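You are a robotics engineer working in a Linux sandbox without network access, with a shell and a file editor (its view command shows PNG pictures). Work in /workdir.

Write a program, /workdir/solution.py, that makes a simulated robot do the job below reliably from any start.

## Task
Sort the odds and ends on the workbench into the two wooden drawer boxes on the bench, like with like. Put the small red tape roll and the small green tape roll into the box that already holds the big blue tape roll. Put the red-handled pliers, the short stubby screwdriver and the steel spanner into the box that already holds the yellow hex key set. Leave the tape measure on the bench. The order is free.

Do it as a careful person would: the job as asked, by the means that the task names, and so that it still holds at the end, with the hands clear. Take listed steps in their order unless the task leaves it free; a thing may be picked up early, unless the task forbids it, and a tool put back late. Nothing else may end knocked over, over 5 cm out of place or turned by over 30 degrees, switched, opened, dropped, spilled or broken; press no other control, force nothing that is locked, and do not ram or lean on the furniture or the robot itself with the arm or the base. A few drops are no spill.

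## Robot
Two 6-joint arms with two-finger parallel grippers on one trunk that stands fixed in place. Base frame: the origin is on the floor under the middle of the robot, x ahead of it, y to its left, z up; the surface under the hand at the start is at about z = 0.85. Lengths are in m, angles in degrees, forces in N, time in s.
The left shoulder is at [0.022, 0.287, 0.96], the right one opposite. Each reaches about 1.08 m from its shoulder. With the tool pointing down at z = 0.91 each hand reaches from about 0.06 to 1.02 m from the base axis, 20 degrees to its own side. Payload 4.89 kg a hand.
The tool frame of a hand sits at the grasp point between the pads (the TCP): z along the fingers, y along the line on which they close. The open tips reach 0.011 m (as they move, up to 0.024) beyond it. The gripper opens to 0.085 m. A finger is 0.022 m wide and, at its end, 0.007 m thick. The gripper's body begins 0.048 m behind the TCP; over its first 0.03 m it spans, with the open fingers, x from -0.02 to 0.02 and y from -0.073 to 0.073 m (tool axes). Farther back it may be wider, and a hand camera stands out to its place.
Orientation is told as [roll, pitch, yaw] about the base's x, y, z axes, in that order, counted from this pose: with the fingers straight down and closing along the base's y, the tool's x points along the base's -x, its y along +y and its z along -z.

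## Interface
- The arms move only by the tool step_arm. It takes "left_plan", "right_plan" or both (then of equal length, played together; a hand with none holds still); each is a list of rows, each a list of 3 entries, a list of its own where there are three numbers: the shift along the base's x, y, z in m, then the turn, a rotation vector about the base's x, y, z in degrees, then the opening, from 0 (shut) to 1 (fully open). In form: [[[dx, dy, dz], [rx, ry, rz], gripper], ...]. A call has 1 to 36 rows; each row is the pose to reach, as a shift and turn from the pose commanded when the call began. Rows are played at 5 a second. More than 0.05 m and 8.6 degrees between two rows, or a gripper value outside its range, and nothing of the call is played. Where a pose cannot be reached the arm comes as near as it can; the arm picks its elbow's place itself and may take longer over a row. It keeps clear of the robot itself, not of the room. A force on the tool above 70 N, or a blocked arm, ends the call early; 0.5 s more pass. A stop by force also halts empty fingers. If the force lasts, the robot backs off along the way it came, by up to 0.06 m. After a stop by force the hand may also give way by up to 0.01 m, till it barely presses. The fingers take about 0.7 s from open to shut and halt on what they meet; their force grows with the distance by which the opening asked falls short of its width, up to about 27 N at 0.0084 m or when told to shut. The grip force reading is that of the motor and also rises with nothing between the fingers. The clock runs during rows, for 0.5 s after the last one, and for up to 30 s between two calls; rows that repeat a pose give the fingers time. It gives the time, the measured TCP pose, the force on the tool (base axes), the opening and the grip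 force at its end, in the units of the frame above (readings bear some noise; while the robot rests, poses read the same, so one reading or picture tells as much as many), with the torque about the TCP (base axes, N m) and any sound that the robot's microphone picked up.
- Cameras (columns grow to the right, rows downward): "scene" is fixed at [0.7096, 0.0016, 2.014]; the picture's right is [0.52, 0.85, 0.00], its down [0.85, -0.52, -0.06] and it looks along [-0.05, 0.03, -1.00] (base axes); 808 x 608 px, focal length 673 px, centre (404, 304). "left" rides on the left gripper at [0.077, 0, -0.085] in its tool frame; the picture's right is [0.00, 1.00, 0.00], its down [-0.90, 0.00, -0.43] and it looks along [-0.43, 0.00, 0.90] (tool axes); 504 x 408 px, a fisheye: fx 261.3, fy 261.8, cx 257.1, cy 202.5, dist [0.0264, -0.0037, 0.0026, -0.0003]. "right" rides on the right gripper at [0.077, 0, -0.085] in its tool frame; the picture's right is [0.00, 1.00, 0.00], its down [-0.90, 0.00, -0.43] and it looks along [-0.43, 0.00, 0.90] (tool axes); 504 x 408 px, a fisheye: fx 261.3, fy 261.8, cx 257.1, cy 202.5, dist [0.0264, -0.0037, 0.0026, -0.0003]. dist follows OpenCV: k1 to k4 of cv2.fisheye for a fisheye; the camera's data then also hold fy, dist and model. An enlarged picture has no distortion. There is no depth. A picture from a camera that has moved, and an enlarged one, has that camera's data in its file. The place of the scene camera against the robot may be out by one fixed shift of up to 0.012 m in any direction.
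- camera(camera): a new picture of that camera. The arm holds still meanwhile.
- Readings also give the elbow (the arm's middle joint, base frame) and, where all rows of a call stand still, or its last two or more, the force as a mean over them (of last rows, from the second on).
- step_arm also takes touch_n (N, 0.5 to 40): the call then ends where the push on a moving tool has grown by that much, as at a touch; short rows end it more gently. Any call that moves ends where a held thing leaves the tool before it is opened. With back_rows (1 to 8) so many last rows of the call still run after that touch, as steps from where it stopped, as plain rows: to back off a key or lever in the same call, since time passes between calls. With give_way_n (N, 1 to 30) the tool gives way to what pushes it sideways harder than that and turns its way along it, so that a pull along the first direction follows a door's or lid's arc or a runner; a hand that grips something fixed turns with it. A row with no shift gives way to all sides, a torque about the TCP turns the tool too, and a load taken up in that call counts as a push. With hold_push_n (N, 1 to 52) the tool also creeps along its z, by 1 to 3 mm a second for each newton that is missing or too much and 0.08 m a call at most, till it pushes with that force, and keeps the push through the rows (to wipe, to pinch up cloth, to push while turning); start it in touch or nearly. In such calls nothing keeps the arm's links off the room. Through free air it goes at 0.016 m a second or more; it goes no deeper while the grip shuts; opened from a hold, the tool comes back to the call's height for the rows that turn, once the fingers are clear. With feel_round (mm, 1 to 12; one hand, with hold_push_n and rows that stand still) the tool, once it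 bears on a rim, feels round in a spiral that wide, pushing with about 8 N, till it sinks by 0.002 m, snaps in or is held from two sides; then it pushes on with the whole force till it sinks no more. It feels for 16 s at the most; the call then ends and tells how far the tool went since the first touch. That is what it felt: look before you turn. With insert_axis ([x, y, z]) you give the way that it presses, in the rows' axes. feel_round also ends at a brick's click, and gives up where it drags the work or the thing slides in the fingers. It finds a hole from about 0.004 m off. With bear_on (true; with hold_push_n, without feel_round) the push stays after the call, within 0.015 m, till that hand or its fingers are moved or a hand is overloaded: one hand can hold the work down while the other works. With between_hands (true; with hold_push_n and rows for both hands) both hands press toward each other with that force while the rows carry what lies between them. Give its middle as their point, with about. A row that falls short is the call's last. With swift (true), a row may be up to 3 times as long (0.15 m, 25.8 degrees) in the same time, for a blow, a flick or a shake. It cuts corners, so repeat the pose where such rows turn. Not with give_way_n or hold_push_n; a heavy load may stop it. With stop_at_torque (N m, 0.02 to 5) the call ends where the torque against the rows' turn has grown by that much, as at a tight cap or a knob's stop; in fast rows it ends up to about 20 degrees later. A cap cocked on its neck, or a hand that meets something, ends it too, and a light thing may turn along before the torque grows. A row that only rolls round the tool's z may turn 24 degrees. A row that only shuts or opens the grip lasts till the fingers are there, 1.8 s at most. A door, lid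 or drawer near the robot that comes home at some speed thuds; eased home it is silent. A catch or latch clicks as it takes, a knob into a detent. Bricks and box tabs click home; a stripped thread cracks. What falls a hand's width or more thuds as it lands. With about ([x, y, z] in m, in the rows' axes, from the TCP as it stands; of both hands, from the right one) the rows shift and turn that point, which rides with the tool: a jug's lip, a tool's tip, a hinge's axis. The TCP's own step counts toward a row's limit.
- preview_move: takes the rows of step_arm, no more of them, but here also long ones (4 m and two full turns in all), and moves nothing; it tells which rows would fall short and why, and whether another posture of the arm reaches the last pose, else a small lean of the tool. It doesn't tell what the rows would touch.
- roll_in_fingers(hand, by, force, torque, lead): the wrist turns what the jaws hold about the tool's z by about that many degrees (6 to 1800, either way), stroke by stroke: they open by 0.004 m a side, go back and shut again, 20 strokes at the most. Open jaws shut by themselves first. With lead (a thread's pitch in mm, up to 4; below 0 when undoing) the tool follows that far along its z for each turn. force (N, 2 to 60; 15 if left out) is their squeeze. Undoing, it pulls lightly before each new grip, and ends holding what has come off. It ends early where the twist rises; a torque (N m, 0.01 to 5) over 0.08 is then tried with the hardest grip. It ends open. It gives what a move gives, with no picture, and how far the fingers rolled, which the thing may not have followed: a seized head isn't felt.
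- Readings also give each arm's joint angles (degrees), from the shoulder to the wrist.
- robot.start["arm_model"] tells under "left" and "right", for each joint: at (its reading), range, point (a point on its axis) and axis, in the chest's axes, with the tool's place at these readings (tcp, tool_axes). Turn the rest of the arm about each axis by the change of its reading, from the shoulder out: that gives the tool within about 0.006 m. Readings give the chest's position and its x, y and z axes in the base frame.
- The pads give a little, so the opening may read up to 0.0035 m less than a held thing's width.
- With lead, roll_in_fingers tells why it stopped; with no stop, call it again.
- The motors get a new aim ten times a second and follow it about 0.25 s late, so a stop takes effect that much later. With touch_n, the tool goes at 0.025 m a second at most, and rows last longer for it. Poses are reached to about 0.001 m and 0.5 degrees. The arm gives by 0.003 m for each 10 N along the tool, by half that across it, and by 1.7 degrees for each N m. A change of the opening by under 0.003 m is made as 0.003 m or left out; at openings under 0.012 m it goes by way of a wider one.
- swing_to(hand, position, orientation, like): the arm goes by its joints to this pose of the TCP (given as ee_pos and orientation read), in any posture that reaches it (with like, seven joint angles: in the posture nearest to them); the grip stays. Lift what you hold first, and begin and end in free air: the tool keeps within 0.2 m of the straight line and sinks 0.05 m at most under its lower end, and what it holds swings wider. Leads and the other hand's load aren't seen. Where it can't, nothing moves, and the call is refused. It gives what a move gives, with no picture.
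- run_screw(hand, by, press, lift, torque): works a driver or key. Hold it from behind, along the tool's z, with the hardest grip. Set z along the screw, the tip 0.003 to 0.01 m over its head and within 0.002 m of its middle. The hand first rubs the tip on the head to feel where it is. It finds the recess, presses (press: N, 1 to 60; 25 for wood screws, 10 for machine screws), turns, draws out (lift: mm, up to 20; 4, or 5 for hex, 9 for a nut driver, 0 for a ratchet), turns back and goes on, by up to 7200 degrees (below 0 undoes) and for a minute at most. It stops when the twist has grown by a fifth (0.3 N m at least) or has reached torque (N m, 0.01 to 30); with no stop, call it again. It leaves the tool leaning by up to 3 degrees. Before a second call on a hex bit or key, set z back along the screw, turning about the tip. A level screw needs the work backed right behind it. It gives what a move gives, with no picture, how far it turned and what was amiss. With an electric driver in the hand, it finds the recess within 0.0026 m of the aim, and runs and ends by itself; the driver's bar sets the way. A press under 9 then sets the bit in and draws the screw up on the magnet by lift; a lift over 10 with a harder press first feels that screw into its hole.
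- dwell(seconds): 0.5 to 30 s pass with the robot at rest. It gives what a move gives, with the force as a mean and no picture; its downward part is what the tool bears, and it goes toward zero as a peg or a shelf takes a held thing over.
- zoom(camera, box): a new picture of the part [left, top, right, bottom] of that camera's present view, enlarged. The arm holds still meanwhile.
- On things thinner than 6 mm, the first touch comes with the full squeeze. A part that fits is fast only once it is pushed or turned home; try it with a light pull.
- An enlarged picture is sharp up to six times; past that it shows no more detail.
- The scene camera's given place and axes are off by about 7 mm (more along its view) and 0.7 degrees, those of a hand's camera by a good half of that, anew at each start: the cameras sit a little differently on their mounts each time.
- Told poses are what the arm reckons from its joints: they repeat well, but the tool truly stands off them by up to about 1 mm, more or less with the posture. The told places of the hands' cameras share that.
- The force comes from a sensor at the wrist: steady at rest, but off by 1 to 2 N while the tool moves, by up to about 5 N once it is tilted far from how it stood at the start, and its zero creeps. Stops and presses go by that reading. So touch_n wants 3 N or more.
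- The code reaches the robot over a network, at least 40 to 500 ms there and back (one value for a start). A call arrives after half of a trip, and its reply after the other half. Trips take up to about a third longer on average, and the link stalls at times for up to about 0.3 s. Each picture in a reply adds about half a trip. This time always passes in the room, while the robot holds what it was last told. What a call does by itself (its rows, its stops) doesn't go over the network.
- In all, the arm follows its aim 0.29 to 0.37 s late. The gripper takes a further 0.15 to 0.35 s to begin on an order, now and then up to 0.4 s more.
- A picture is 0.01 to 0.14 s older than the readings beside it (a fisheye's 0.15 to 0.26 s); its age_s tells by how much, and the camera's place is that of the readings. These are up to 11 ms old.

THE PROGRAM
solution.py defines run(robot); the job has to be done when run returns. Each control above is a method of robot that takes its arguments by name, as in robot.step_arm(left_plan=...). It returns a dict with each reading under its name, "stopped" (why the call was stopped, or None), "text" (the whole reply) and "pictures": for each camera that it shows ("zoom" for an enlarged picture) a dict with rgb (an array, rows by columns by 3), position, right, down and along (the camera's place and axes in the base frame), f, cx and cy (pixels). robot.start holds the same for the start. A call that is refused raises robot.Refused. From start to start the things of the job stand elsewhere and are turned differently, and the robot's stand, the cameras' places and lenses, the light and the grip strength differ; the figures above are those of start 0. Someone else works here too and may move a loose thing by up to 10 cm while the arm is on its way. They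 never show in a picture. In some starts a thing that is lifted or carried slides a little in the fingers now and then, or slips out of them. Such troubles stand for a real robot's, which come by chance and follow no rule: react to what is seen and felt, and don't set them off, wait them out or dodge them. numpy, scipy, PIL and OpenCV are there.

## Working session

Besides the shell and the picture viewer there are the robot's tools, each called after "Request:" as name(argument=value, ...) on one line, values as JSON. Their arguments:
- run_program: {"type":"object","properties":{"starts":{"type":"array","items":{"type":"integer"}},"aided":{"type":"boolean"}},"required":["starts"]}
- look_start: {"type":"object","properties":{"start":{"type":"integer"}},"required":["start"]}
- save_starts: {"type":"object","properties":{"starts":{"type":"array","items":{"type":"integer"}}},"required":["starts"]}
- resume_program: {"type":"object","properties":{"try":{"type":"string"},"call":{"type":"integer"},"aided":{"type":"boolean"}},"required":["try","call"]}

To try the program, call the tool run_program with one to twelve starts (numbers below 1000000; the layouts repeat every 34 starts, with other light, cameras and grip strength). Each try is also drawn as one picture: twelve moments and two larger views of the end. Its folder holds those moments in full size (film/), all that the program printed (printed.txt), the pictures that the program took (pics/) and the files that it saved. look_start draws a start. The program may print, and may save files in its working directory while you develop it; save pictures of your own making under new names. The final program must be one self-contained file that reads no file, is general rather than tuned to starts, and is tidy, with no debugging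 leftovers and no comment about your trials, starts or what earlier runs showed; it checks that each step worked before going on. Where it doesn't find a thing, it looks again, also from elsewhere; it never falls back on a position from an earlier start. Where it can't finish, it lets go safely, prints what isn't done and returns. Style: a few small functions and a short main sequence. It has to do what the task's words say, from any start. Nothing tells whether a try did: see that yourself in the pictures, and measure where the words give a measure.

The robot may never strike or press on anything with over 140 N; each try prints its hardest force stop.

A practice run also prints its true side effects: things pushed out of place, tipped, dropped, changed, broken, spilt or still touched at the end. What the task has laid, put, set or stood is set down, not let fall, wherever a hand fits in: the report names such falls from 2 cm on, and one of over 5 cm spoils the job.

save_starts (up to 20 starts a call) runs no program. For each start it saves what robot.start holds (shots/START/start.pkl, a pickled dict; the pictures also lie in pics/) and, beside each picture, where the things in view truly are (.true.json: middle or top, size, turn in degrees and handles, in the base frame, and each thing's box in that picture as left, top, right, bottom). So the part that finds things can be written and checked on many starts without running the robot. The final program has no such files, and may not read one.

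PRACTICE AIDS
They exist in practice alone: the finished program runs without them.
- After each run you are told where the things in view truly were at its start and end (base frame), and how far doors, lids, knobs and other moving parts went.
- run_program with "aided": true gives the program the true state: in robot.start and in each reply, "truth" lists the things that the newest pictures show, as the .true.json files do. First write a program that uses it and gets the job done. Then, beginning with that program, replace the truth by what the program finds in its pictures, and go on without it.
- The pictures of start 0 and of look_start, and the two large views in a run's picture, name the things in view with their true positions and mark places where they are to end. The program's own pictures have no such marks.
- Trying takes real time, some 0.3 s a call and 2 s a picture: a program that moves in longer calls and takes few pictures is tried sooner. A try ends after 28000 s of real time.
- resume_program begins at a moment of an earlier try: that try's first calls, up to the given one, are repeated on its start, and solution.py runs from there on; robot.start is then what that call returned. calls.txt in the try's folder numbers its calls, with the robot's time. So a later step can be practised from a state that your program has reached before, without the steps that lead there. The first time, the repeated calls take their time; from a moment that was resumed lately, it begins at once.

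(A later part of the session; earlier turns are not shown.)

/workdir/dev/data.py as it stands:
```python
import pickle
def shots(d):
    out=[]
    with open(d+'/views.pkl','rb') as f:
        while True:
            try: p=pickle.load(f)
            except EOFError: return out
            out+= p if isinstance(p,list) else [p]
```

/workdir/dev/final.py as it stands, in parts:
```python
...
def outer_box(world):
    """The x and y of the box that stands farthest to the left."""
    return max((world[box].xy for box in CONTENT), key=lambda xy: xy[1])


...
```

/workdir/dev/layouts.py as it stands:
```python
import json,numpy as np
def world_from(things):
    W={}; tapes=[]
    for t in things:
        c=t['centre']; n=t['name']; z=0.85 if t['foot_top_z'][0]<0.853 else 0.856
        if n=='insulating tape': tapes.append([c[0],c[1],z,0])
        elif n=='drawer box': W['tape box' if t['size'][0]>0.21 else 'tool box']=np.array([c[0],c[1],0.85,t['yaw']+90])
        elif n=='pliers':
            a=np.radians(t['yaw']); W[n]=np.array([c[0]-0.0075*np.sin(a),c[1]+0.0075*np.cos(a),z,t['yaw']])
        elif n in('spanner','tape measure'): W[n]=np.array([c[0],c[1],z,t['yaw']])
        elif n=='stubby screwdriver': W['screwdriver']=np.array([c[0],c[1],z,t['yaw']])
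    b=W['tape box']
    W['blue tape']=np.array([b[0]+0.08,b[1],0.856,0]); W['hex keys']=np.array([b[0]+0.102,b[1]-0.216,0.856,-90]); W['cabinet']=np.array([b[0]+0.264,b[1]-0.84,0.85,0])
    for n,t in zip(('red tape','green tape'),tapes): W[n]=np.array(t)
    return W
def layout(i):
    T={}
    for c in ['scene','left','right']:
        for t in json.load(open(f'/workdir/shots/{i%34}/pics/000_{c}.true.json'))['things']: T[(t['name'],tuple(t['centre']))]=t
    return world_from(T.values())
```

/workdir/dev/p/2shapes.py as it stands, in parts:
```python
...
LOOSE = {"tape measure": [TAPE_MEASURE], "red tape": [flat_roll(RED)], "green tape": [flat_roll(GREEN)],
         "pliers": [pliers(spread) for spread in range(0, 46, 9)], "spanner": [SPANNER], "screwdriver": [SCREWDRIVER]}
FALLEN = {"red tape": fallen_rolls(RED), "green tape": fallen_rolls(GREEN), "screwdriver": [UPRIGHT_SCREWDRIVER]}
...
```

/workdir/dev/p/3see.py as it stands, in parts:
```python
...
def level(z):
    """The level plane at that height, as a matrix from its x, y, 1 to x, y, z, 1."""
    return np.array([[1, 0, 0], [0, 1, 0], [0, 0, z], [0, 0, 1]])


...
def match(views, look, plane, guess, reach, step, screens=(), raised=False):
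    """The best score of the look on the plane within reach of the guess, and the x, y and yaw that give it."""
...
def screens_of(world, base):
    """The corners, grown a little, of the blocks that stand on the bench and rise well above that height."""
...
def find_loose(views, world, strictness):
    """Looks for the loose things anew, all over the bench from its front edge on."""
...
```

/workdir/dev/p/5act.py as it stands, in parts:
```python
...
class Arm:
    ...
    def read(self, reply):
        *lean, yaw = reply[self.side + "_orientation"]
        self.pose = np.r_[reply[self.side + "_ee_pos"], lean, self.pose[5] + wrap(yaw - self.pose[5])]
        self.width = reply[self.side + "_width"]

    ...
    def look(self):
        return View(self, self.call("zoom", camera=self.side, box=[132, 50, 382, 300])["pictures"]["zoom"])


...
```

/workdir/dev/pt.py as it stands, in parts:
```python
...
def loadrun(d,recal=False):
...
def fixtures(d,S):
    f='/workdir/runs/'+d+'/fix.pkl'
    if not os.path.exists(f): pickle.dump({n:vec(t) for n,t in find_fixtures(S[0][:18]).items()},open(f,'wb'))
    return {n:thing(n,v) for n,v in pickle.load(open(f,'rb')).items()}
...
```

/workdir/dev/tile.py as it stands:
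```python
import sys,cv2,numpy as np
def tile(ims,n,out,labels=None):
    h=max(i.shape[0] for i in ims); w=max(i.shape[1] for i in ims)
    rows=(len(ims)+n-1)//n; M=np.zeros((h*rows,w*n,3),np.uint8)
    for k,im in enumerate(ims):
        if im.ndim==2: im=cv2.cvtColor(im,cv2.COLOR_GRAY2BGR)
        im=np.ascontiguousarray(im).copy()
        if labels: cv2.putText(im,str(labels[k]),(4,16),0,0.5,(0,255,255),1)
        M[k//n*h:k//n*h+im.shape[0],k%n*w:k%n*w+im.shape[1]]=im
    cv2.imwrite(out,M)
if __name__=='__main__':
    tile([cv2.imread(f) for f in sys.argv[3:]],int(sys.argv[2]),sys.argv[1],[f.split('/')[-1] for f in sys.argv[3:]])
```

Request:
run_program(starts=[48,49,50,51,68,69,70,71,72,73,74,75])

```text
start 48: the program ran to its end; ended at 667 s after 295 calls; force stops 0; side effects: none; picture: runs/017_start48/film.png
truly, at the start (base frame, m): insulating tape middle [0.474, 0.015, 0.859], turned -44.0 degrees; drawer box middle [0.731, 0.344, 0.89], turned -90.0 degrees; insulating tape middle [0.897, -0.077, 0.859], turned -66.0 degrees; pliers middle [0.49, -0.355, 0.858], turned 172.0 degrees; drawer box middle [0.733, 0.128, 0.89], turned -89.0 degrees; stubby screwdriver middle [0.609, -0.174, 0.866], turned -9.0 degrees; spanner middle [0.756, -0.148, 0.854], turned 81.0 degrees; tape measure middle [0.64, -0.34, 0.883], turned -90.0 degrees
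truly, at the end (base frame, m): insulating tape middle [0.681, 0.31, 0.865], turned -121.0 degrees; drawer box middle [0.731, 0.344, 0.89], turned -90.0 degrees; insulating tape middle [0.681, 0.387, 0.865], turned 86.0 degrees; pliers middle [0.695, 0.133, 0.864], turned -180.0 degrees; drawer box middle [0.733, 0.128, 0.89], turned -89.0 degrees; stubby screwdriver middle [0.658, 0.073, 0.872], turned -2.0 degrees; spanner middle [0.695, 0.181, 0.86], turned 179.0 degrees; drawer front middle [0.373, 0.594, 0.955], turned -90.0 degrees; drawer front middle [0.353, 0.602, 0.955], turned -90.0 degrees; drawer front middle [0.477, 0.592, 0.942], turned -90.0 degrees; drawer front middle [0.534, 0.592, 0.958], turned -90.0 degrees; cabinet door middle [0.663, 0.59, 1.035], turned -90.0 degrees; cabinet door middle [0.682, 0.596, 1.036], turned -90.0 degrees; tape measure middle [0.64, -0.34, 0.883], turned -90.0 degrees

start 49: the program ran to its end; ended at 691 s after 296 calls; force stops 0; side effects: none; picture: runs/017_start49/film.png
truly, at the start (base frame, m): insulating tape middle [0.569, -0.102, 0.859], turned 116.0 degrees; drawer box middle [0.781, 0.294, 0.89], turned -90.0 degrees; insulating tape middle [0.691, -0.074, 0.859], turned -91.0 degrees; pliers middle [0.55, -0.368, 0.858], turned 6.0 degrees; drawer box middle [0.783, 0.078, 0.89], turned -89.0 degrees; stubby screwdriver middle [0.616, -0.212, 0.866], turned 91.0 degrees; spanner middle [0.771, -0.244, 0.854], turned -75.0 degrees; tape measure middle [0.69, -0.39, 0.883], turned -90.0 degrees
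truly, at the end (base frame, m): insulating tape middle [0.725, 0.26, 0.865], turned 18.0 degrees; drawer box middle [0.781, 0.294, 0.89], turned -90.0 degrees; insulating tape middle [0.728, 0.335, 0.865], turned -146.0 degrees; pliers middle [0.755, 0.07, 0.864], turned 2.0 degrees; drawer box middle [0.783, 0.078, 0.89], turned -89.0 degrees; stubby screwdriver middle [0.794, 0.024, 0.872], turned -173.0 degrees; spanner middle [0.751, 0.134, 0.86], turned 1.0 degrees; drawer front middle [0.423, 0.544, 0.955], turned -90.0 degrees; drawer front middle [0.403, 0.552, 0.955], turned -90.0 degrees; drawer front middle [0.526, 0.542, 0.942], turned -90.0 degrees; drawer front middle [0.584, 0.542, 0.958], turned -90.0 degrees; cabinet door middle [0.713, 0.54, 1.035], turned -90.0 degrees; cabinet door middle [0.732, 0.546, 1.036], turned -90.0 degrees; tape measure middle [0.69, -0.39, 0.883], turned -90.0 degrees

start 50: the program ran to its end; ended at 798 s after 347 calls; force stops 0; side effects: none; picture: runs/017_start50/film.png
truly, at the start (base frame, m): insulating tape middle [0.715, -0.206, 0.859], turned -129.0 degrees; drawer box middle [0.781, 0.344, 0.89], turned -90.0 degrees; insulating tape middle [0.707, -0.055, 0.859], turned 143.0 degrees; pliers middle [0.618, -0.438, 0.858], turned 92.0 degrees; drawer box middle [0.783, 0.128, 0.89], turned -89.0 degrees; stubby screwdriver middle [0.785, -0.389, 0.866], turned 169.0 degrees; spanner middle [0.792, -0.233, 0.854], turned 93.0 degrees; tape measure middle [0.69, -0.34, 0.883], turned -90.0 degrees
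truly, at the end (base frame, m): insulating tape middle [0.727, 0.308, 0.865], turned 79.0 degrees; drawer box middle [0.781, 0.344, 0.89], turned -90.0 degrees; insulating tape middle [0.729, 0.387, 0.865], turned 165.0 degrees; pliers middle [0.757, 0.132, 0.864], turned -8.0 degrees; drawer box middle [0.783, 0.128, 0.89], turned -89.0 degrees; stubby screwdriver middle [0.798, 0.085, 0.872], turned 156.0 degrees; spanner middle [0.738, 0.18, 0.86], turned -178.0 degrees; drawer front middle [0.423, 0.594, 0.955], turned -90.0 degrees; drawer front middle [0.403, 0.602, 0.955], turned -90.0 degrees; drawer front middle [0.527, 0.592, 0.942], turned -90.0 degrees; drawer front middle [0.584, 0.592, 0.958], turned -90.0 degrees; cabinet door middle [0.713, 0.59, 1.035], turned -90.0 degrees
truly, parts that move: fixings drawer slides from 0 (shut) to 360 (open) mm: 0 at the start, 0 to 0 on the way, 0 at the end
screwdriver: stopped in row 6 (right hand): the held thing left the tool; the commanded pose is now the measured one

start 51: the program ran to its end; ended at 1273 s after 488 calls; force stops 0; side effects: none; picture: runs/017_start51/film.png
truly, at the start (base frame, m): insulating tape middle [0.617, -0.068, 0.859], turned -98.0 degrees; drawer box middle [0.831, 0.294, 0.89], turned -90.0 degrees; insulating tape middle [0.834, -0.214, 0.859], turned -179.0 degrees; pliers middle [0.615, -0.426, 0.858], turned 99.0 degrees; drawer box middle [0.833, 0.078, 0.89], turned -89.0 degrees; stubby screwdriver middle [0.721, -0.204, 0.866], turned -178.0 degrees; spanner middle [0.856, -0.357, 0.854], turned 120.0 degrees; tape measure middle [0.74, -0.39, 0.883], turned -90.0 degrees
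truly, at the end (base frame, m): insulating tape middle [0.778, 0.254, 0.865], turned 158.0 degrees; drawer box middle [0.831, 0.294, 0.89], turned -90.0 degrees; insulating tape middle [0.795, 0.337, 0.865], turned -166.0 degrees; pliers middle [0.796, 0.092, 0.864], turned -176.0 degrees; drawer box middle [0.833, 0.078, 0.89], turned -89.0 degrees; stubby screwdriver middle [0.833, 0.032, 0.872], turned -177.0 degrees; spanner middle [0.785, 0.13, 0.86], turned -177.0 degrees; drawer front middle [0.473, 0.544, 0.955], turned -90.0 degrees; drawer front middle [0.453, 0.552, 0.955], turned -90.0 degrees; drawer front middle [0.576, 0.542, 0.942], turned -90.0 degrees; drawer front middle [0.634, 0.542, 0.958], turned -90.0 degrees
green tape: the fingers did not close on it
spanner: stopped in row 6 (right hand): the held thing left the tool; the commanded pose is now the measured one
spanner: stopped in row 9 (right hand): the held thing left the tool; the commanded pose is now the measured one
spanner: stopped in row 6 (right hand): the held thing left the tool; the commanded pose is now the measured one

start 68: the program ran to its end; ended at 993 s after 438 calls; force stops 0; side effects: none; picture: runs/017_start68/film.png
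truly, at the start (base frame, m): insulating tape middle [0.513, -0.092, 0.859], turned -43.0 degrees; drawer box middle [0.781, 0.344, 0.89], turned -90.0 degrees; insulating tape middle [0.7, -0.232, 0.859], turned -82.0 degrees; pliers middle [0.549, -0.237, 0.858], turned 121.0 degrees; drawer box middle [0.783, 0.128, 0.89], turned -89.0 degrees; stubby screwdriver middle [0.809, -0.393, 0.866], turned 9.0 degrees; spanner middle [0.825, -0.256, 0.854], turned -72.0 degrees; tape measure middle [0.69, -0.34, 0.883], turned -90.0 degrees; hex key set middle [0.883, 0.128, 0.87], turned -90.0 degrees
truly, at the end (base frame, m): insulating tape middle [0.732, 0.309, 0.865], turned 163.0 degrees; drawer box middle [0.781, 0.344, 0.89], turned -90.0 degrees; insulating tape middle [0.73, 0.387, 0.865], turned 124.0 degrees; pliers middle [0.742, 0.132, 0.864], turned -178.0 degrees; drawer box middle [0.783, 0.128, 0.89], turned -89.0 degrees; stubby screwdriver middle [0.711, 0.069, 0.872], turned -9.0 degrees; spanner middle [0.754, 0.182, 0.86], turned 2.0 degrees; drawer front middle [0.423, 0.594, 0.955], turned -90.0 degrees; drawer front middle [0.403, 0.602, 0.955], turned -90.0 degrees; drawer front middle [0.527, 0.592, 0.942], turned -90.0 degrees; drawer front middle [0.584, 0.592, 0.958], turned -90.0 degrees; cabinet door middle [0.713, 0.59, 1.035], turned -90.0 degrees
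red tape: stopped in row 6 (left hand): the held thing left the tool; the commanded pose is now the measured one
pliers: stopped in row 7 (left hand): the held thing left the tool; the commanded pose is now the measured one
pliers: stopped in row 5 (left hand): the held thing left the tool; the commanded pose is now the measured one

start 69: the program ran to its end; ended at 769 s after 341 calls; force stops 0; side effects: none; picture: runs/017_start69/film.png
truly, at the start (base frame, m): insulating tape middle [0.502, -0.027, 0.859], turned -172.0 degrees; drawer box middle [0.731, 0.244, 0.89], turned -90.0 degrees; insulating tape middle [0.71, -0.152, 0.859], turned -133.0 degrees; pliers middle [0.508, -0.309, 0.858], turned 55.0 degrees; drawer box middle [0.733, 0.028, 0.89], turned -89.0 degrees; stubby screwdriver middle [0.64, -0.328, 0.866], turned -137.0 degrees; spanner middle [0.752, -0.314, 0.854], turned -65.0 degrees; tape measure middle [0.64, -0.44, 0.883], turned -90.0 degrees; cabinet door middle [0.663, 0.49, 1.035], turned -90.0 degrees; cabinet door middle [0.682, 0.496, 1.036], turned -90.0 degrees; drawer front middle [0.534, 0.492, 0.958], turned -90.0 degrees; drawer front middle [0.476, 0.492, 0.942], turned -90.0 degrees; masking tape middle [0.811, 0.244, 0.868], turned -90.0 degrees; cabinet door middle [0.765, 0.492, 1.035], turned -90.0 degrees; drawer front middle [0.373, 0.494, 0.955], turned -90.0 degrees; drawer front middle [0.353, 0.502, 0.955], turned -90.0 degrees
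truly, at the end (base frame, m): insulating tape middle [0.676, 0.2, 0.865], turned -84.0 degrees; drawer box middle [0.731, 0.244, 0.89], turned -90.0 degrees; insulating tape middle [0.683, 0.279, 0.865], turned -108.0 degrees; pliers middle [0.694, 0.018, 0.864], turned -1.0 degrees; drawer box middle [0.733, 0.028, 0.89], turned -89.0 degrees; stubby screwdriver middle [0.738, -0.017, 0.872], turned -177.0 degrees; spanner middle [0.699, 0.082, 0.86], turned 1.0 degrees; drawer front middle [0.373, 0.494, 0.955], turned -90.0 degrees; drawer front middle [0.353, 0.502, 0.955], turned -90.0 degrees; drawer front middle [0.476, 0.492, 0.942], turned -90.0 degrees; drawer front middle [0.534, 0.492, 0.958], turned -90.0 degrees; cabinet door middle [0.663, 0.49, 1.035], turned -90.0 degrees; cabinet door middle [0.682, 0.496, 1.036], turned -90.0 degrees; tape measure middle [0.64, -0.44, 0.883], turned -90.0 degrees; cabinet door middle [0.765, 0.492, 1.035], turned -90.0 degrees
screwdriver: the fingers did not close on it

start 70: the program ran to its end; ended at 830 s after 344 calls; force stops 0; side effects: none; picture: runs/017_start70/film.png
truly, at the start (base frame, m): insulating tape middle [0.497, -0.064, 0.859], turned 99.0 degrees; drawer box middle [0.731, 0.344, 0.89], turned -90.0 degrees; insulating tape middle [0.511, 0.077, 0.859], turned 123.0 degrees; pliers middle [0.508, -0.31, 0.858], turned 105.0 degrees; drawer box middle [0.733, 0.128, 0.89], turned -89.0 degrees; stubby screwdriver middle [0.691, -0.27, 0.866], turned 94.0 degrees; spanner middle [0.639, -0.151, 0.854], turned 170.0 degrees; tape measure middle [0.64, -0.34, 0.883], turned -90.0 degrees
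truly, at the end (base frame, m): insulating tape middle [0.689, 0.309, 0.865], turned 21.0 degrees; drawer box middle [0.731, 0.344, 0.89], turned -90.0 degrees; insulating tape middle [0.676, 0.382, 0.865], turned -118.0 degrees; pliers middle [0.701, 0.134, 0.864], turned -178.0 degrees; drawer box middle [0.733, 0.128, 0.89], turned -89.0 degrees; stubby screwdriver middle [0.652, 0.078, 0.872], turned 6.0 degrees; spanner middle [0.707, 0.182, 0.86], turned -177.0 degrees; drawer front middle [0.373, 0.594, 0.955], turned -90.0 degrees; drawer front middle [0.353, 0.602, 0.955], turned -90.0 degrees; drawer front middle [0.476, 0.592, 0.942], turned -90.0 degrees; drawer front middle [0.534, 0.592, 0.958], turned -90.0 degrees; cabinet door middle [0.663, 0.59, 1.035], turned -90.0 degrees; cabinet door middle [0.682, 0.596, 1.036], turned -90.0 degrees; tape measure middle [0.64, -0.34, 0.883], turned -90.0 degrees
screwdriver: the fingers did not close on it

start 71: the program ran to its end; ended at 888 s after 342 calls; force stops 0; side effects: none; picture: runs/017_start71/film.png
truly, at the start (base frame, m): insulating tape middle [0.497, -0.166, 0.859], turned -119.0 degrees; drawer box middle [0.731, 0.294, 0.89], turned -90.0 degrees; insulating tape middle [0.65, -0.101, 0.859], turned -144.0 degrees; pliers middle [0.495, -0.321, 0.858], turned 84.0 degrees; drawer box middle [0.733, 0.078, 0.89], turned -89.0 degrees; stubby screwdriver middle [0.617, -0.204, 0.866], turned 45.0 degrees; spanner middle [0.734, -0.262, 0.854], turned -88.0 degrees; tape measure middle [0.64, -0.39, 0.883], turned -90.0 degrees
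truly, at the end (base frame, m): insulating tape middle [0.672, 0.251, 0.865], turned -28.0 degrees; drawer box middle [0.731, 0.294, 0.89], turned -90.0 degrees; insulating tape middle [0.675, 0.33, 0.865], turned -123.0 degrees; pliers middle [0.705, 0.07, 0.864], turned -3.0 degrees; drawer box middle [0.733, 0.078, 0.89], turned -89.0 degrees; stubby screwdriver middle [0.668, 0.024, 0.872], turned -1.0 degrees; spanner middle [0.699, 0.135, 0.86], turned 1.0 degrees; drawer front middle [0.373, 0.544, 0.955], turned -90.0 degrees; drawer front middle [0.353, 0.552, 0.955], turned -90.0 degrees; drawer front middle [0.477, 0.542, 0.942], turned -90.0 degrees; drawer front middle [0.534, 0.542, 0.958], turned -90.0 degrees; cabinet door middle [0.663, 0.54, 1.035], turned -90.0 degrees; cabinet door middle [0.682, 0.546, 1.036], turned -90.0 degrees; tape measure middle [0.64, -0.39, 0.883], turned -90.0 degrees
red tape: the fingers did not close on it

start 72: the program ran to its end; ended at 684 s after 295 calls; force stops 0; side effects: none; picture: runs/017_start72/film.png
truly, at the start (base frame, m): insulating tape middle [0.74, -0.226, 0.859], turned -101.0 degrees; drawer box middle [0.831, 0.294, 0.89], turned -90.0 degrees; insulating tape middle [0.827, -0.102, 0.859], turned -11.0 degrees; pliers middle [0.613, -0.381, 0.858], turned 17.0 degrees; drawer box middle [0.833, 0.078, 0.89], turned -89.0 degrees; stubby screwdriver middle [0.599, -0.201, 0.866], turned -136.0 degrees; spanner middle [0.828, -0.362, 0.854], turned -79.0 degrees; tape measure middle [0.74, -0.39, 0.883], turned -90.0 degrees
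truly, at the end (base frame, m): insulating tape middle [0.781, 0.259, 0.865], turned 85.0 degrees; drawer box middle [0.831, 0.294, 0.89], turned -90.0 degrees; insulating tape middle [0.776, 0.336, 0.865], turned 56.0 degrees; pliers middle [0.799, 0.072, 0.864], turned 1.0 degrees; drawer box middle [0.833, 0.078, 0.89], turned -89.0 degrees; stubby screwdriver middle [0.835, 0.034, 0.872], turned -174.0 degrees; spanner middle [0.788, 0.134, 0.86], turned 2.0 degrees; drawer front middle [0.473, 0.544, 0.955], turned -90.0 degrees; drawer front middle [0.453, 0.552, 0.955], turned -90.0 degrees; drawer front middle [0.577, 0.542, 0.942], turned -90.0 degrees; drawer front middle [0.634, 0.542, 0.958], turned -90.0 degrees

start 73: the program ran to its end; ended at 707 s after 293 calls; force stops 0; side effects: none; picture: runs/017_start73/film.png
truly, at the start (base frame, m): insulating tape middle [0.58, -0.088, 0.859], turned -142.0 degrees; drawer box middle [0.831, 0.294, 0.89], turned -90.0 degrees; insulating tape middle [0.605, 0.031, 0.859], turned 33.0 degrees; pliers middle [0.64, -0.415, 0.858], turned 127.0 degrees; drawer box middle [0.833, 0.078, 0.89], turned -89.0 degrees; stubby screwdriver middle [0.702, -0.232, 0.866], turned 136.0 degrees; spanner middle [0.789, -0.249, 0.854], turned 88.0 degrees; tape measure middle [0.74, -0.39, 0.883], turned -90.0 degrees
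truly, at the end (base frame, m): insulating tape middle [0.786, 0.258, 0.865], turned 127.0 degrees; drawer box middle [0.831, 0.294, 0.89], turned -90.0 degrees; insulating tape middle [0.772, 0.337, 0.865], turned 80.0 degrees; pliers middle [0.789, 0.092, 0.864], turned -179.0 degrees; drawer box middle [0.833, 0.078, 0.89], turned -89.0 degrees; stubby screwdriver middle [0.836, 0.026, 0.872], turned 178.0 degrees; spanner middle [0.805, 0.133, 0.86], turned 1.0 degrees; drawer front middle [0.473, 0.544, 0.955], turned -90.0 degrees; drawer front middle [0.453, 0.552, 0.955], turned -90.0 degrees; drawer front middle [0.577, 0.542, 0.942], turned -90.0 degrees; drawer front middle [0.634, 0.542, 0.958], turned -90.0 degrees

start 74: the program ran to its end; ended at 801 s after 296 calls; force stops 0; side effects: none; picture: runs/017_start74/film.png
truly, at the start (base frame, m): insulating tape middle [0.559, -0.244, 0.859], turned -5.0 degrees; drawer box middle [0.781, 0.294, 0.89], turned -90.0 degrees; insulating tape middle [0.516, -0.061, 0.859], turned 61.0 degrees; pliers middle [0.594, -0.412, 0.858], turned 106.0 degrees; drawer box middle [0.783, 0.078, 0.89], turned -89.0 degrees; stubby screwdriver middle [0.686, -0.204, 0.866], turned -57.0 degrees; spanner middle [0.807, -0.328, 0.854], turned 104.0 degrees; tape measure middle [0.69, -0.39, 0.883], turned -90.0 degrees; drawer front middle [0.584, 0.542, 0.958], turned -90.0 degrees; cabinet door middle [0.713, 0.54, 1.035], turned -90.0 degrees; drawer front middle [0.526, 0.542, 0.942], turned -90.0 degrees; cabinet door middle [0.732, 0.546, 1.036], turned -90.0 degrees; drawer front middle [0.423, 0.544, 0.955], turned -90.0 degrees
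truly, at the end (base frame, m): insulating tape middle [0.732, 0.255, 0.865], turned -107.0 degrees; drawer box middle [0.781, 0.294, 0.89], turned -90.0 degrees; insulating tape middle [0.731, 0.334, 0.865], turned -53.0 degrees; pliers middle [0.746, 0.086, 0.864], turned -179.0 degrees; drawer box middle [0.783, 0.078, 0.89], turned -89.0 degrees; stubby screwdriver middle [0.703, 0.025, 0.872], turned -3.0 degrees; spanner middle [0.748, 0.131, 0.86], turned -179.0 degrees; drawer front middle [0.423, 0.544, 0.955], turned -90.0 degrees; drawer front middle [0.403, 0.552, 0.955], turned -90.0 degrees; drawer front middle [0.526, 0.542, 0.942], turned -90.0 degrees; drawer front middle [0.584, 0.542, 0.958], turned -90.0 degrees; cabinet door middle [0.713, 0.54, 1.035], turned -90.0 degrees; cabinet door middle [0.732, 0.546, 1.036], turned -90.0 degrees

start 75: the program ran to its end; ended at 756 s after 334 calls; force stops 0; side effects: none; picture: runs/017_start75/film.png
truly, at the start (base frame, m): insulating tape middle [0.648, -0.056, 0.859], turned 115.0 degrees; drawer box middle [0.781, 0.344, 0.89], turned -90.0 degrees; insulating tape middle [0.777, -0.187, 0.859], turned 142.0 degrees; pliers middle [0.599, -0.469, 0.858], turned -80.0 degrees; drawer box middle [0.783, 0.128, 0.89], turned -89.0 degrees; stubby screwdriver middle [0.673, -0.222, 0.866], turned 87.0 degrees; spanner middle [0.792, -0.403, 0.854], turned -52.0 degrees; tape measure middle [0.69, -0.34, 0.883], turned -90.0 degrees
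truly, at the end (base frame, m): insulating tape middle [0.729, 0.308, 0.865], turned 50.0 degrees; drawer box middle [0.781, 0.344, 0.89], turned -90.0 degrees; insulating tape middle [0.731, 0.388, 0.865], turned -17.0 degrees; pliers middle [0.755, 0.124, 0.864], turned 0.0 degrees; drawer box middle [0.783, 0.128, 0.89], turned -89.0 degrees; stubby screwdriver middle [0.709, 0.077, 0.872], turned 0.0 degrees; spanner middle [0.756, 0.183, 0.86], turned 0.0 degrees; drawer front middle [0.423, 0.594, 0.955], turned -90.0 degrees; drawer front middle [0.403, 0.602, 0.955], turned -90.0 degrees; drawer front middle [0.527, 0.592, 0.942], turned -90.0 degrees; drawer front middle [0.584, 0.592, 0.958], turned -90.0 degrees; cabinet door middle [0.713, 0.59, 1.035], turned -90.0 degrees
```

```bash
cd /workdir/runs && for s in 51 69 70 71; do echo == $s; grep -E "found (green tape|screwdriver|red tape|spanner)|=====" 017_start$s/log.txt | cut -c1-110 | awk '/=====/{print;next}{print}' | python3 -c "
import sys,re
last={}
for l in sys.stdin:
    if '=====' in l: print(l.strip()); continue
    m=re.match(r'\s+found (.*?) (\[.*?\]|None)',l); n=m[1]; v=[float(x) for x in m[2].strip('[]').split()] if m[2]!='None' else None
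    if n not in last or v is None or last[n] is None or abs(v[0]-last[n][0])+abs(v[1]-last[n][1])>.004: print('   ',n,v)
    last[n]=v
"; done; echo == 75; grep -E "found|SURVEY|=====" 017_start75/log.txt | cut -c1-140 | grep -E "None|SURVEY|====="
```

```text
== 51
    red tape [0.616, -0.069, 0.85, 0.0, 19.0]
    green tape [0.833, -0.214, 0.85, 0.0, 19.0]
    spanner [0.857, -0.357, 0.85, 121.0345, 5.5]
    screwdriver [0.721, -0.204, 0.85, -180.0, 12.0]
===== red tape
    red tape [0.777, 0.253, 0.856, 0.0, 19.0]
===== green tape
    green tape [0.872, -0.257, 0.85, 0.0, 19.0]
===== green tape
    green tape [0.794, 0.335, 0.856, 0.0, 19.0]
===== screwdriver
    screwdriver [0.839, 0.031, 0.856, -175.875, 12.0]
===== spanner
    spanner [0.852, -0.358, 0.85, 115.8276, 5.5]
===== spanner
    spanner [0.848, -0.346, 0.85, 130.3448, 5.5]
===== pliers
===== spanner
    spanner [0.841, -0.337, 0.85, 132.4483, 5.5]
===== spanner
    spanner [0.785, 0.13, 0.856, -176.8966, 5.5]
== 69
    red tape [0.502, -0.027, 0.85, 0.0, 19.0]
    green tape [0.71, -0.152, 0.85, 0.0, 19.0]
    spanner [0.752, -0.316, 0.85, -65.1724, 5.5]
    screwdriver [0.639, -0.329, 0.85, -137.625, 12.0]
===== red tape
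    red tape [0.675, 0.2, 0.856, 0.0, 19.0]
===== green tape
    green tape [0.682, 0.279, 0.856, 0.0, 19.0]
===== screwdriver
    screwdriver [0.591, -0.342, 0.85, -137.625, 12.0]
===== screwdriver
    screwdriver [0.743, -0.018, 0.856, -174.375, 12.0]
===== spanner
    spanner [0.7, 0.082, 0.856, 1.0, 5.5]
    screwdriver [0.739, -0.019, 0.856, -174.375, 12.0]
===== pliers
    screwdriver [0.744, -0.018, 0.856, -174.375, 12.0]
== 70
    red tape [0.497, -0.064, 0.85, 0.0, 19.0]
    green tape [0.512, 0.077, 0.85, 0.0, 19.0]
    spanner [0.639, -0.151, 0.85, 169.6897, 5.5]
    screwdriver [0.691, -0.271, 0.85, 94.125, 12.0]
===== red tape
    red tape [0.689, 0.308, 0.856, 0.0, 19.0]
===== green tape
    green tape [0.676, 0.382, 0.856, 0.0, 19.0]
===== screwdriver
    screwdriver [0.751, -0.27, 0.85, 101.25, 12.0]
===== screwdriver
    screwdriver [0.655, 0.078, 0.856, 5.625, 12.0]
===== spanner
    spanner [0.708, 0.183, 0.856, -176.8966, 5.5]
===== pliers
== 71
    red tape [0.496, -0.166, 0.85, 0.0, 19.0]
    green tape [0.649, -0.101, 0.85, 0.0, 19.0]
    spanner [0.732, -0.263, 0.85, -89.0, 5.5]
    screwdriver [0.617, -0.204, 0.85, 46.5, 12.0]
===== red tape
    red tape [0.446, -0.162, 0.85, 0.0, 19.0]
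===== red tape
    red tape [0.671, 0.25, 0.856, 0.0, 19.0]
===== green tape
    green tape [0.674, 0.329, 0.856, 0.0, 19.0]
===== screwdriver
    screwdriver [0.67, 0.023, 0.856, -1.5, 12.0]
===== spanner
    spanner [0.7, 0.133, 0.856, 0.0, 5.5]
===== pliers
== 75
SURVEY 0 call 0
===== red tape
SURVEY 1 call 51
===== green tape
SURVEY 2 call 102
   found green tape None [0.43]
   found green tape None [0.28, 0.33, 0.31]
===== screwdriver
SURVEY 3 call 191
===== spanner
SURVEY 4 call 242
===== pliers
SURVEY 5 call 295
```

```bash
cd /workdir/runs && grep -vE "found" 017_start50/log.txt | cut -c1-170 | sed -n 1,200p | grep -A22 "===== screwdriver"
```

```text
===== screwdriver
   plan ('right', array([  0.807 ,  -0.3918,   0.8797,   0.0013, -12.    ,  -9.75  ]), True) cpu 9.6
  #142 t=334.0 r n=16 at [0.7826, -0.3873, 0.9946] [-0.2, -11.8, -9.7] w 0.0851 F [0.2, -0.4, 0.1] 
  #143 t=335.9 r n=3 at [0.7826, -0.3873, 0.9946] [-0.2, -11.8, -9.7] w 0.0493 F [0.2, -0.3, -0.1] 
  #144 t=341.1 r n=7 touch at [0.8051, -0.3917, 0.8889] [0.1, -12.1, -9.8] w 0.0493 F [0.3, -0.4, 0.3] 
  #145 t=343.6 r n=9 touch at [0.8075, -0.3912, 0.8802] [0.1, -12.1, -9.8] w 0.0493 F [0.2, 0.3, 0.5] 
   lower to [  0.807   -0.3918   0.8797   0.0013 -12.      -9.75  ] early 0.0005
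  #146 t=345.3 r n=3 at [0.8077, -0.3916, 0.8803] [0.2, -12.1, -9.8] w 0.0357 F [0.5, 0.8, 0.6] 
  #147 t=347.7 r n=10 at [0.7915, -0.3894, 0.9554] [0.1, -12.2, -9.8] w 0.0 F [0.5, -0.2, -0.6] stopped in row 6 (right hand): the held thing left the tool; the commanded
  #148 t=349.0 r n=3 at [0.7917, -0.3896, 0.9551] [0.1, -12.1, -9.8] w 0.0 F [0.9, -0.5, -0.9] 
  #149 t=350.8 r n=3 at [0.7917, -0.3896, 0.9551] [0.1, -12.1, -9.8] w 0.0101 F [0.3, 0.1, -0.9] 
  #150 t=352.5 r n=5 at [0.7832, -0.3881, 0.9953] [0.1, -12.1, -9.8] w 0.0101 F [0.0, -0.2, -1.0] 
  #151 t=354.9 r n=3 at [0.7833, -0.3881, 0.9952] [0.1, -12.1, -9.8] w 0.0847 F [0.3, -0.4, -0.9] 
SURVEY 3 call 151
   cabinet (array([ 1.045, -0.496]), 0.85, np.float64(0.0)) cpu 13.0
===== screwdriver
   plan ('right', array([  0.7854,  -0.4016,   0.8839,  12.0024, -34.    ,  -1.5   ]), True) cpu 8.5
  #191 t=437.1 r n=14 at [0.7097, -0.428, 0.9951] [11.9, -34.1, -1.4] w 0.0847 F [0.2, -0.8, 1.3] 
  #192 t=439.0 r n=3 at [0.7097, -0.4281, 0.9951] [11.9, -34.1, -1.5] w 0.0486 F [0.4, -1.1, 1.1] 
  #193 t=445.0 r n=8 touch at [0.7796, -0.404, 0.8929] [11.9, -34.1, -1.4] w 0.0486 F [0.7, -1.4, 1.1] 
  #194 t=447.9 r n=11 touch at [0.7852, -0.4016, 0.8834] [11.9, -34.1, -1.5] w 0.0486 F [0.6, -1.1, 1.1] 
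   lower to [  0.7854  -0.4016   0.8839  12.0024 -34.      -1.5   ] early -0.0005
  #195 t=449.6 r n=3 at [0.7852, -0.4017, 0.8835] [11.9, -34.1, -1.5] w 0.0339 F [0.8, -0.8, 1.2] 
  #196 t=453.3 r n=12 at [0.7088, -0.4277, 0.9952] [11.9, -34.1, -1.5] w 0.0339 F [0.5, -1.0, -0.9] 
  #197 t=458.6 r n=23 at [0.7447, 0.1431, 0.9951] [-19.4, -31.9, -9.0] w 0.0339 F [0.4, -1.1, -1.9] 
  #198 t=464.2 r n=7 touch at [0.7968, 0.0951, 0.9011] [-19.8, -32.2, -8.8] w 0.0339 F [-0.3, -1.0, -1.5] 
  #199 t=467.8 r n=26 touch at [0.8032, 0.0889, 0.8905] [-19.8, -32.3, -8.8] w 0.0339 F [0.0, -1.5, -0.5] stopped in row 15 (right hand): the force on the tool changed by
   lower to [  0.8097   0.0827   0.8775 -19.739  -32.0781  -8.9518] early 0.013
  #200 t=469.7 r n=3 at [0.8032, 0.0889, 0.8905] [-19.8, -32.3, -8.8] w 0.0427 F [-0.4, -1.5, -1.3] 
  #201 t=472.6 r n=11 at [0.7442, 0.143, 0.9947] [-20.1, -32.0, -9.1] w 0.0427 F [0.8, -1.2, -1.1] 
  #202 t=475.1 r n=3 at [0.7442, 0.143, 0.9947] [-20.1, -32.0, -9.1] w 0.0851 F [1.1, -1.0, -1.1] 
SURVEY 4 call 202
   cabinet (array([ 1.045, -0.496]), 0.85, np.float64(0.0)) cpu 14.3
===== spanner
   plan ('right', array([  0.7923,  -0.2377,   0.871 ,  -0.0005,   0.    , -85.8966]), True) cpu 15.0
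  #243 t=568.3 r n=18 at [0.792, -0.2384, 0.9949] [-0.1, 0.0, -85.9] w 0.0851 F [0.4, -0.9, 0.0] 
  #244 t=570.4 r n=3 at [0.792, -0.2385, 0.9949] [-0.1, 0.0, -85.9] w 0.0269 F [0.5, -1.1, 0.1] 
  #245 t=575.9 r n=7 touch at [0.7922, -0.2381, 0.8803] [-0.1, 0.0, -85.9] w 0.0262 F [0.3, -0.3, 0.1] 
```

```bash
cd /workdir/runs && cat 017_start*/log.txt | python3 -c "
import sys,re,collections
S=collections.defaultdict(list)
for l in sys.stdin:
    m=re.match(r'\s+found (.*?) (\[.*?\]|None) \[(.*)\]',l)
    if not m: continue
    sc=[float(x) for x in m[3].split(',')]
    if m[2]=='None': print(l.strip()); continue
    v=[float(x) for x in m[2].strip('[]').split()]
    S[m[1],v[2]].append(max(sc[:-1]))
for k,v in sorted(S.items()):
    v=sorted(v); print(k,len(v),v[:6],v[len(v)//2],v[-1])
"; grep -h "found green" 017_start75/log.txt; grep -h cpu 017_start*/log.txt | sed 's/.*cpu //' | sort -n | tail -5
```

```text
found green tape None [0.43]
found green tape None [0.28, 0.33, 0.31]
('blue tape', 0.85) 12 [0.74, 0.81, 0.81, 0.83, 0.83, 0.83] 0.84 0.85
('green tape', 0.85) 27 [0.59, 0.59, 0.63, 0.66, 0.66, 0.69] 0.75 0.78
('green tape', 0.856) 56 [0.45, 0.45, 0.45, 0.5, 0.51, 0.52] 0.7 0.75
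('hex keys', 0.85) 12 [0.6, 0.64, 0.65, 0.65, 0.66, 0.66] 0.66 0.71
('pliers', 0.85) 70 [0.59, 0.6, 0.6, 0.6, 0.6, 0.6] 0.69 0.74
('pliers', 0.856) 14 [0.63, 0.65, 0.66, 0.66, 0.66, 0.67] 0.67 0.71
('red tape', 0.85) 14 [0.65, 0.72, 0.74, 0.74, 0.75, 0.75] 0.77 0.8
('red tape', 0.856) 70 [0.62, 0.62, 0.63, 0.63, 0.63, 0.64] 0.72 0.75
('screwdriver', 0.85) 43 [0.41, 0.43, 0.43, 0.43, 0.43, 0.44] 0.49 0.6
('screwdriver', 0.856) 41 [0.45, 0.46, 0.47, 0.53, 0.53, 0.53] 0.56 0.61
('spanner', 0.85) 59 [0.39, 0.39, 0.39, 0.4, 0.41, 0.41] 0.46 0.58
('spanner', 0.856) 25 [0.42, 0.42, 0.42, 0.42, 0.46, 0.47] 0.51 0.61
('tape box', 0.85) 12 [0.41, 0.42, 0.43, 0.44, 0.45, 0.46] 0.47 0.55
('tape measure', 0.85) 84 [0.5, 0.5, 0.5, 0.5, 0.5, 0.51] 0.56 0.65
('tool box', 0.85) 12 [0.4, 0.4, 0.44, 0.44, 0.46, 0.47] 0.48 0.52
   found green tape [ 0.777 -0.187  0.85   0.    19.   ] [0.69, 0.64]
   found green tape [ 0.776 -0.186  0.85   0.    19.   ] [0.7, 0.65]
   found green tape None [0.43]
   found green tape None [0.28, 0.33, 0.31]
   found green tape [ 0.731  0.387  0.856  0.    19.   ] [0.64, 0.59]
   found green tape [ 0.731  0.388  0.856  0.    19.   ] [0.45, 0.59]
   found green tape [ 0.731  0.388  0.856  0.    19.   ] [0.45, 0.59]
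   found green tape [ 0.731  0.388  0.856  0.    19.   ] [0.45, 0.6]
20.9
21.0
21.1
21.3
29.8
```

```bash
cd /workdir/dev && sed -n 40,60p pt.py; cat > t9.py <<'E'
exec(open('/workdir/dev/pt.py').read())
d='017_start75'; S,arms=loadrun(d); W=fixtures(d,S); U=S[2][:18]
find_loose(U,W,1); n='green tape'; K={k:t for k,t in W.items() if k!=n}
ar=(outer_box(W) - (0.04, 0.45), (0.265, 0.55))
for f in LOOSE[n]+FALLEN[n]:
    for raised in (True,False):
        print(raised, match(U,f.look,level(f.base+f.look.height/1000),(*ar[0],0),(*ar[1],f.look.turns),.003,screens_of(K,f.base),raised))
from PIL import Image
tile([Image.fromarray(v.image[...,:3]) for v in U[10:14]],'/tmp/a.png') if 0 else Image.fromarray(np.hstack([cv2.resize(v.image[...,:3],(400,400)) for v in U[10:13]])).save('/tmp/a.png')
E
python t9.py
```

```text
    if not os.path.exists(f): pickle.dump({n:vec(t) for n,t in find_fixtures(S[0][:18]).items()},open(f,'wb'))
    return {n:thing(n,v) for n,v in pickle.load(open(f,'rb')).items()}
def area(W): return outer_box(W) - (0.04, 0.45), (0.265, 0.55)
def show(t): return None if t is None else (vec(t), 'base %.3f h%d'%(t.form.base,t.form.look.height))
True (0.42991571434801845, (np.float64(0.733), np.float64(0.389), np.float64(0.0)))
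False (0.6414776686797643, (np.float64(0.733), np.float64(0.389), np.float64(0.0)))
True (0.27635915360382834, (np.float64(0.736), np.float64(0.374), np.float64(-10.0)))
False (0.35559559749140435, (np.float64(0.694), np.float64(0.38), np.float64(-10.0)))
True (0.3328123218016528, (np.float64(0.724), np.float64(0.38), np.float64(0.0)))
False (0.5485146873041225, (np.float64(0.721), np.float64(0.38), np.float64(0.0)))
True (0.17999622526449424, (np.float64(0.7), np.float64(0.36200000000000004), np.float64(0.0)))
False (0.3120682475620606, (np.float64(0.7), np.float64(0.36200000000000004), np.float64(0.0)))
```

```bash
cd /workdir/dev && cp -r p p_v2 && cp final.py final_v2.py && cat final.py spy.py drop.py > ../solution.py
```

```text
(no output)
```

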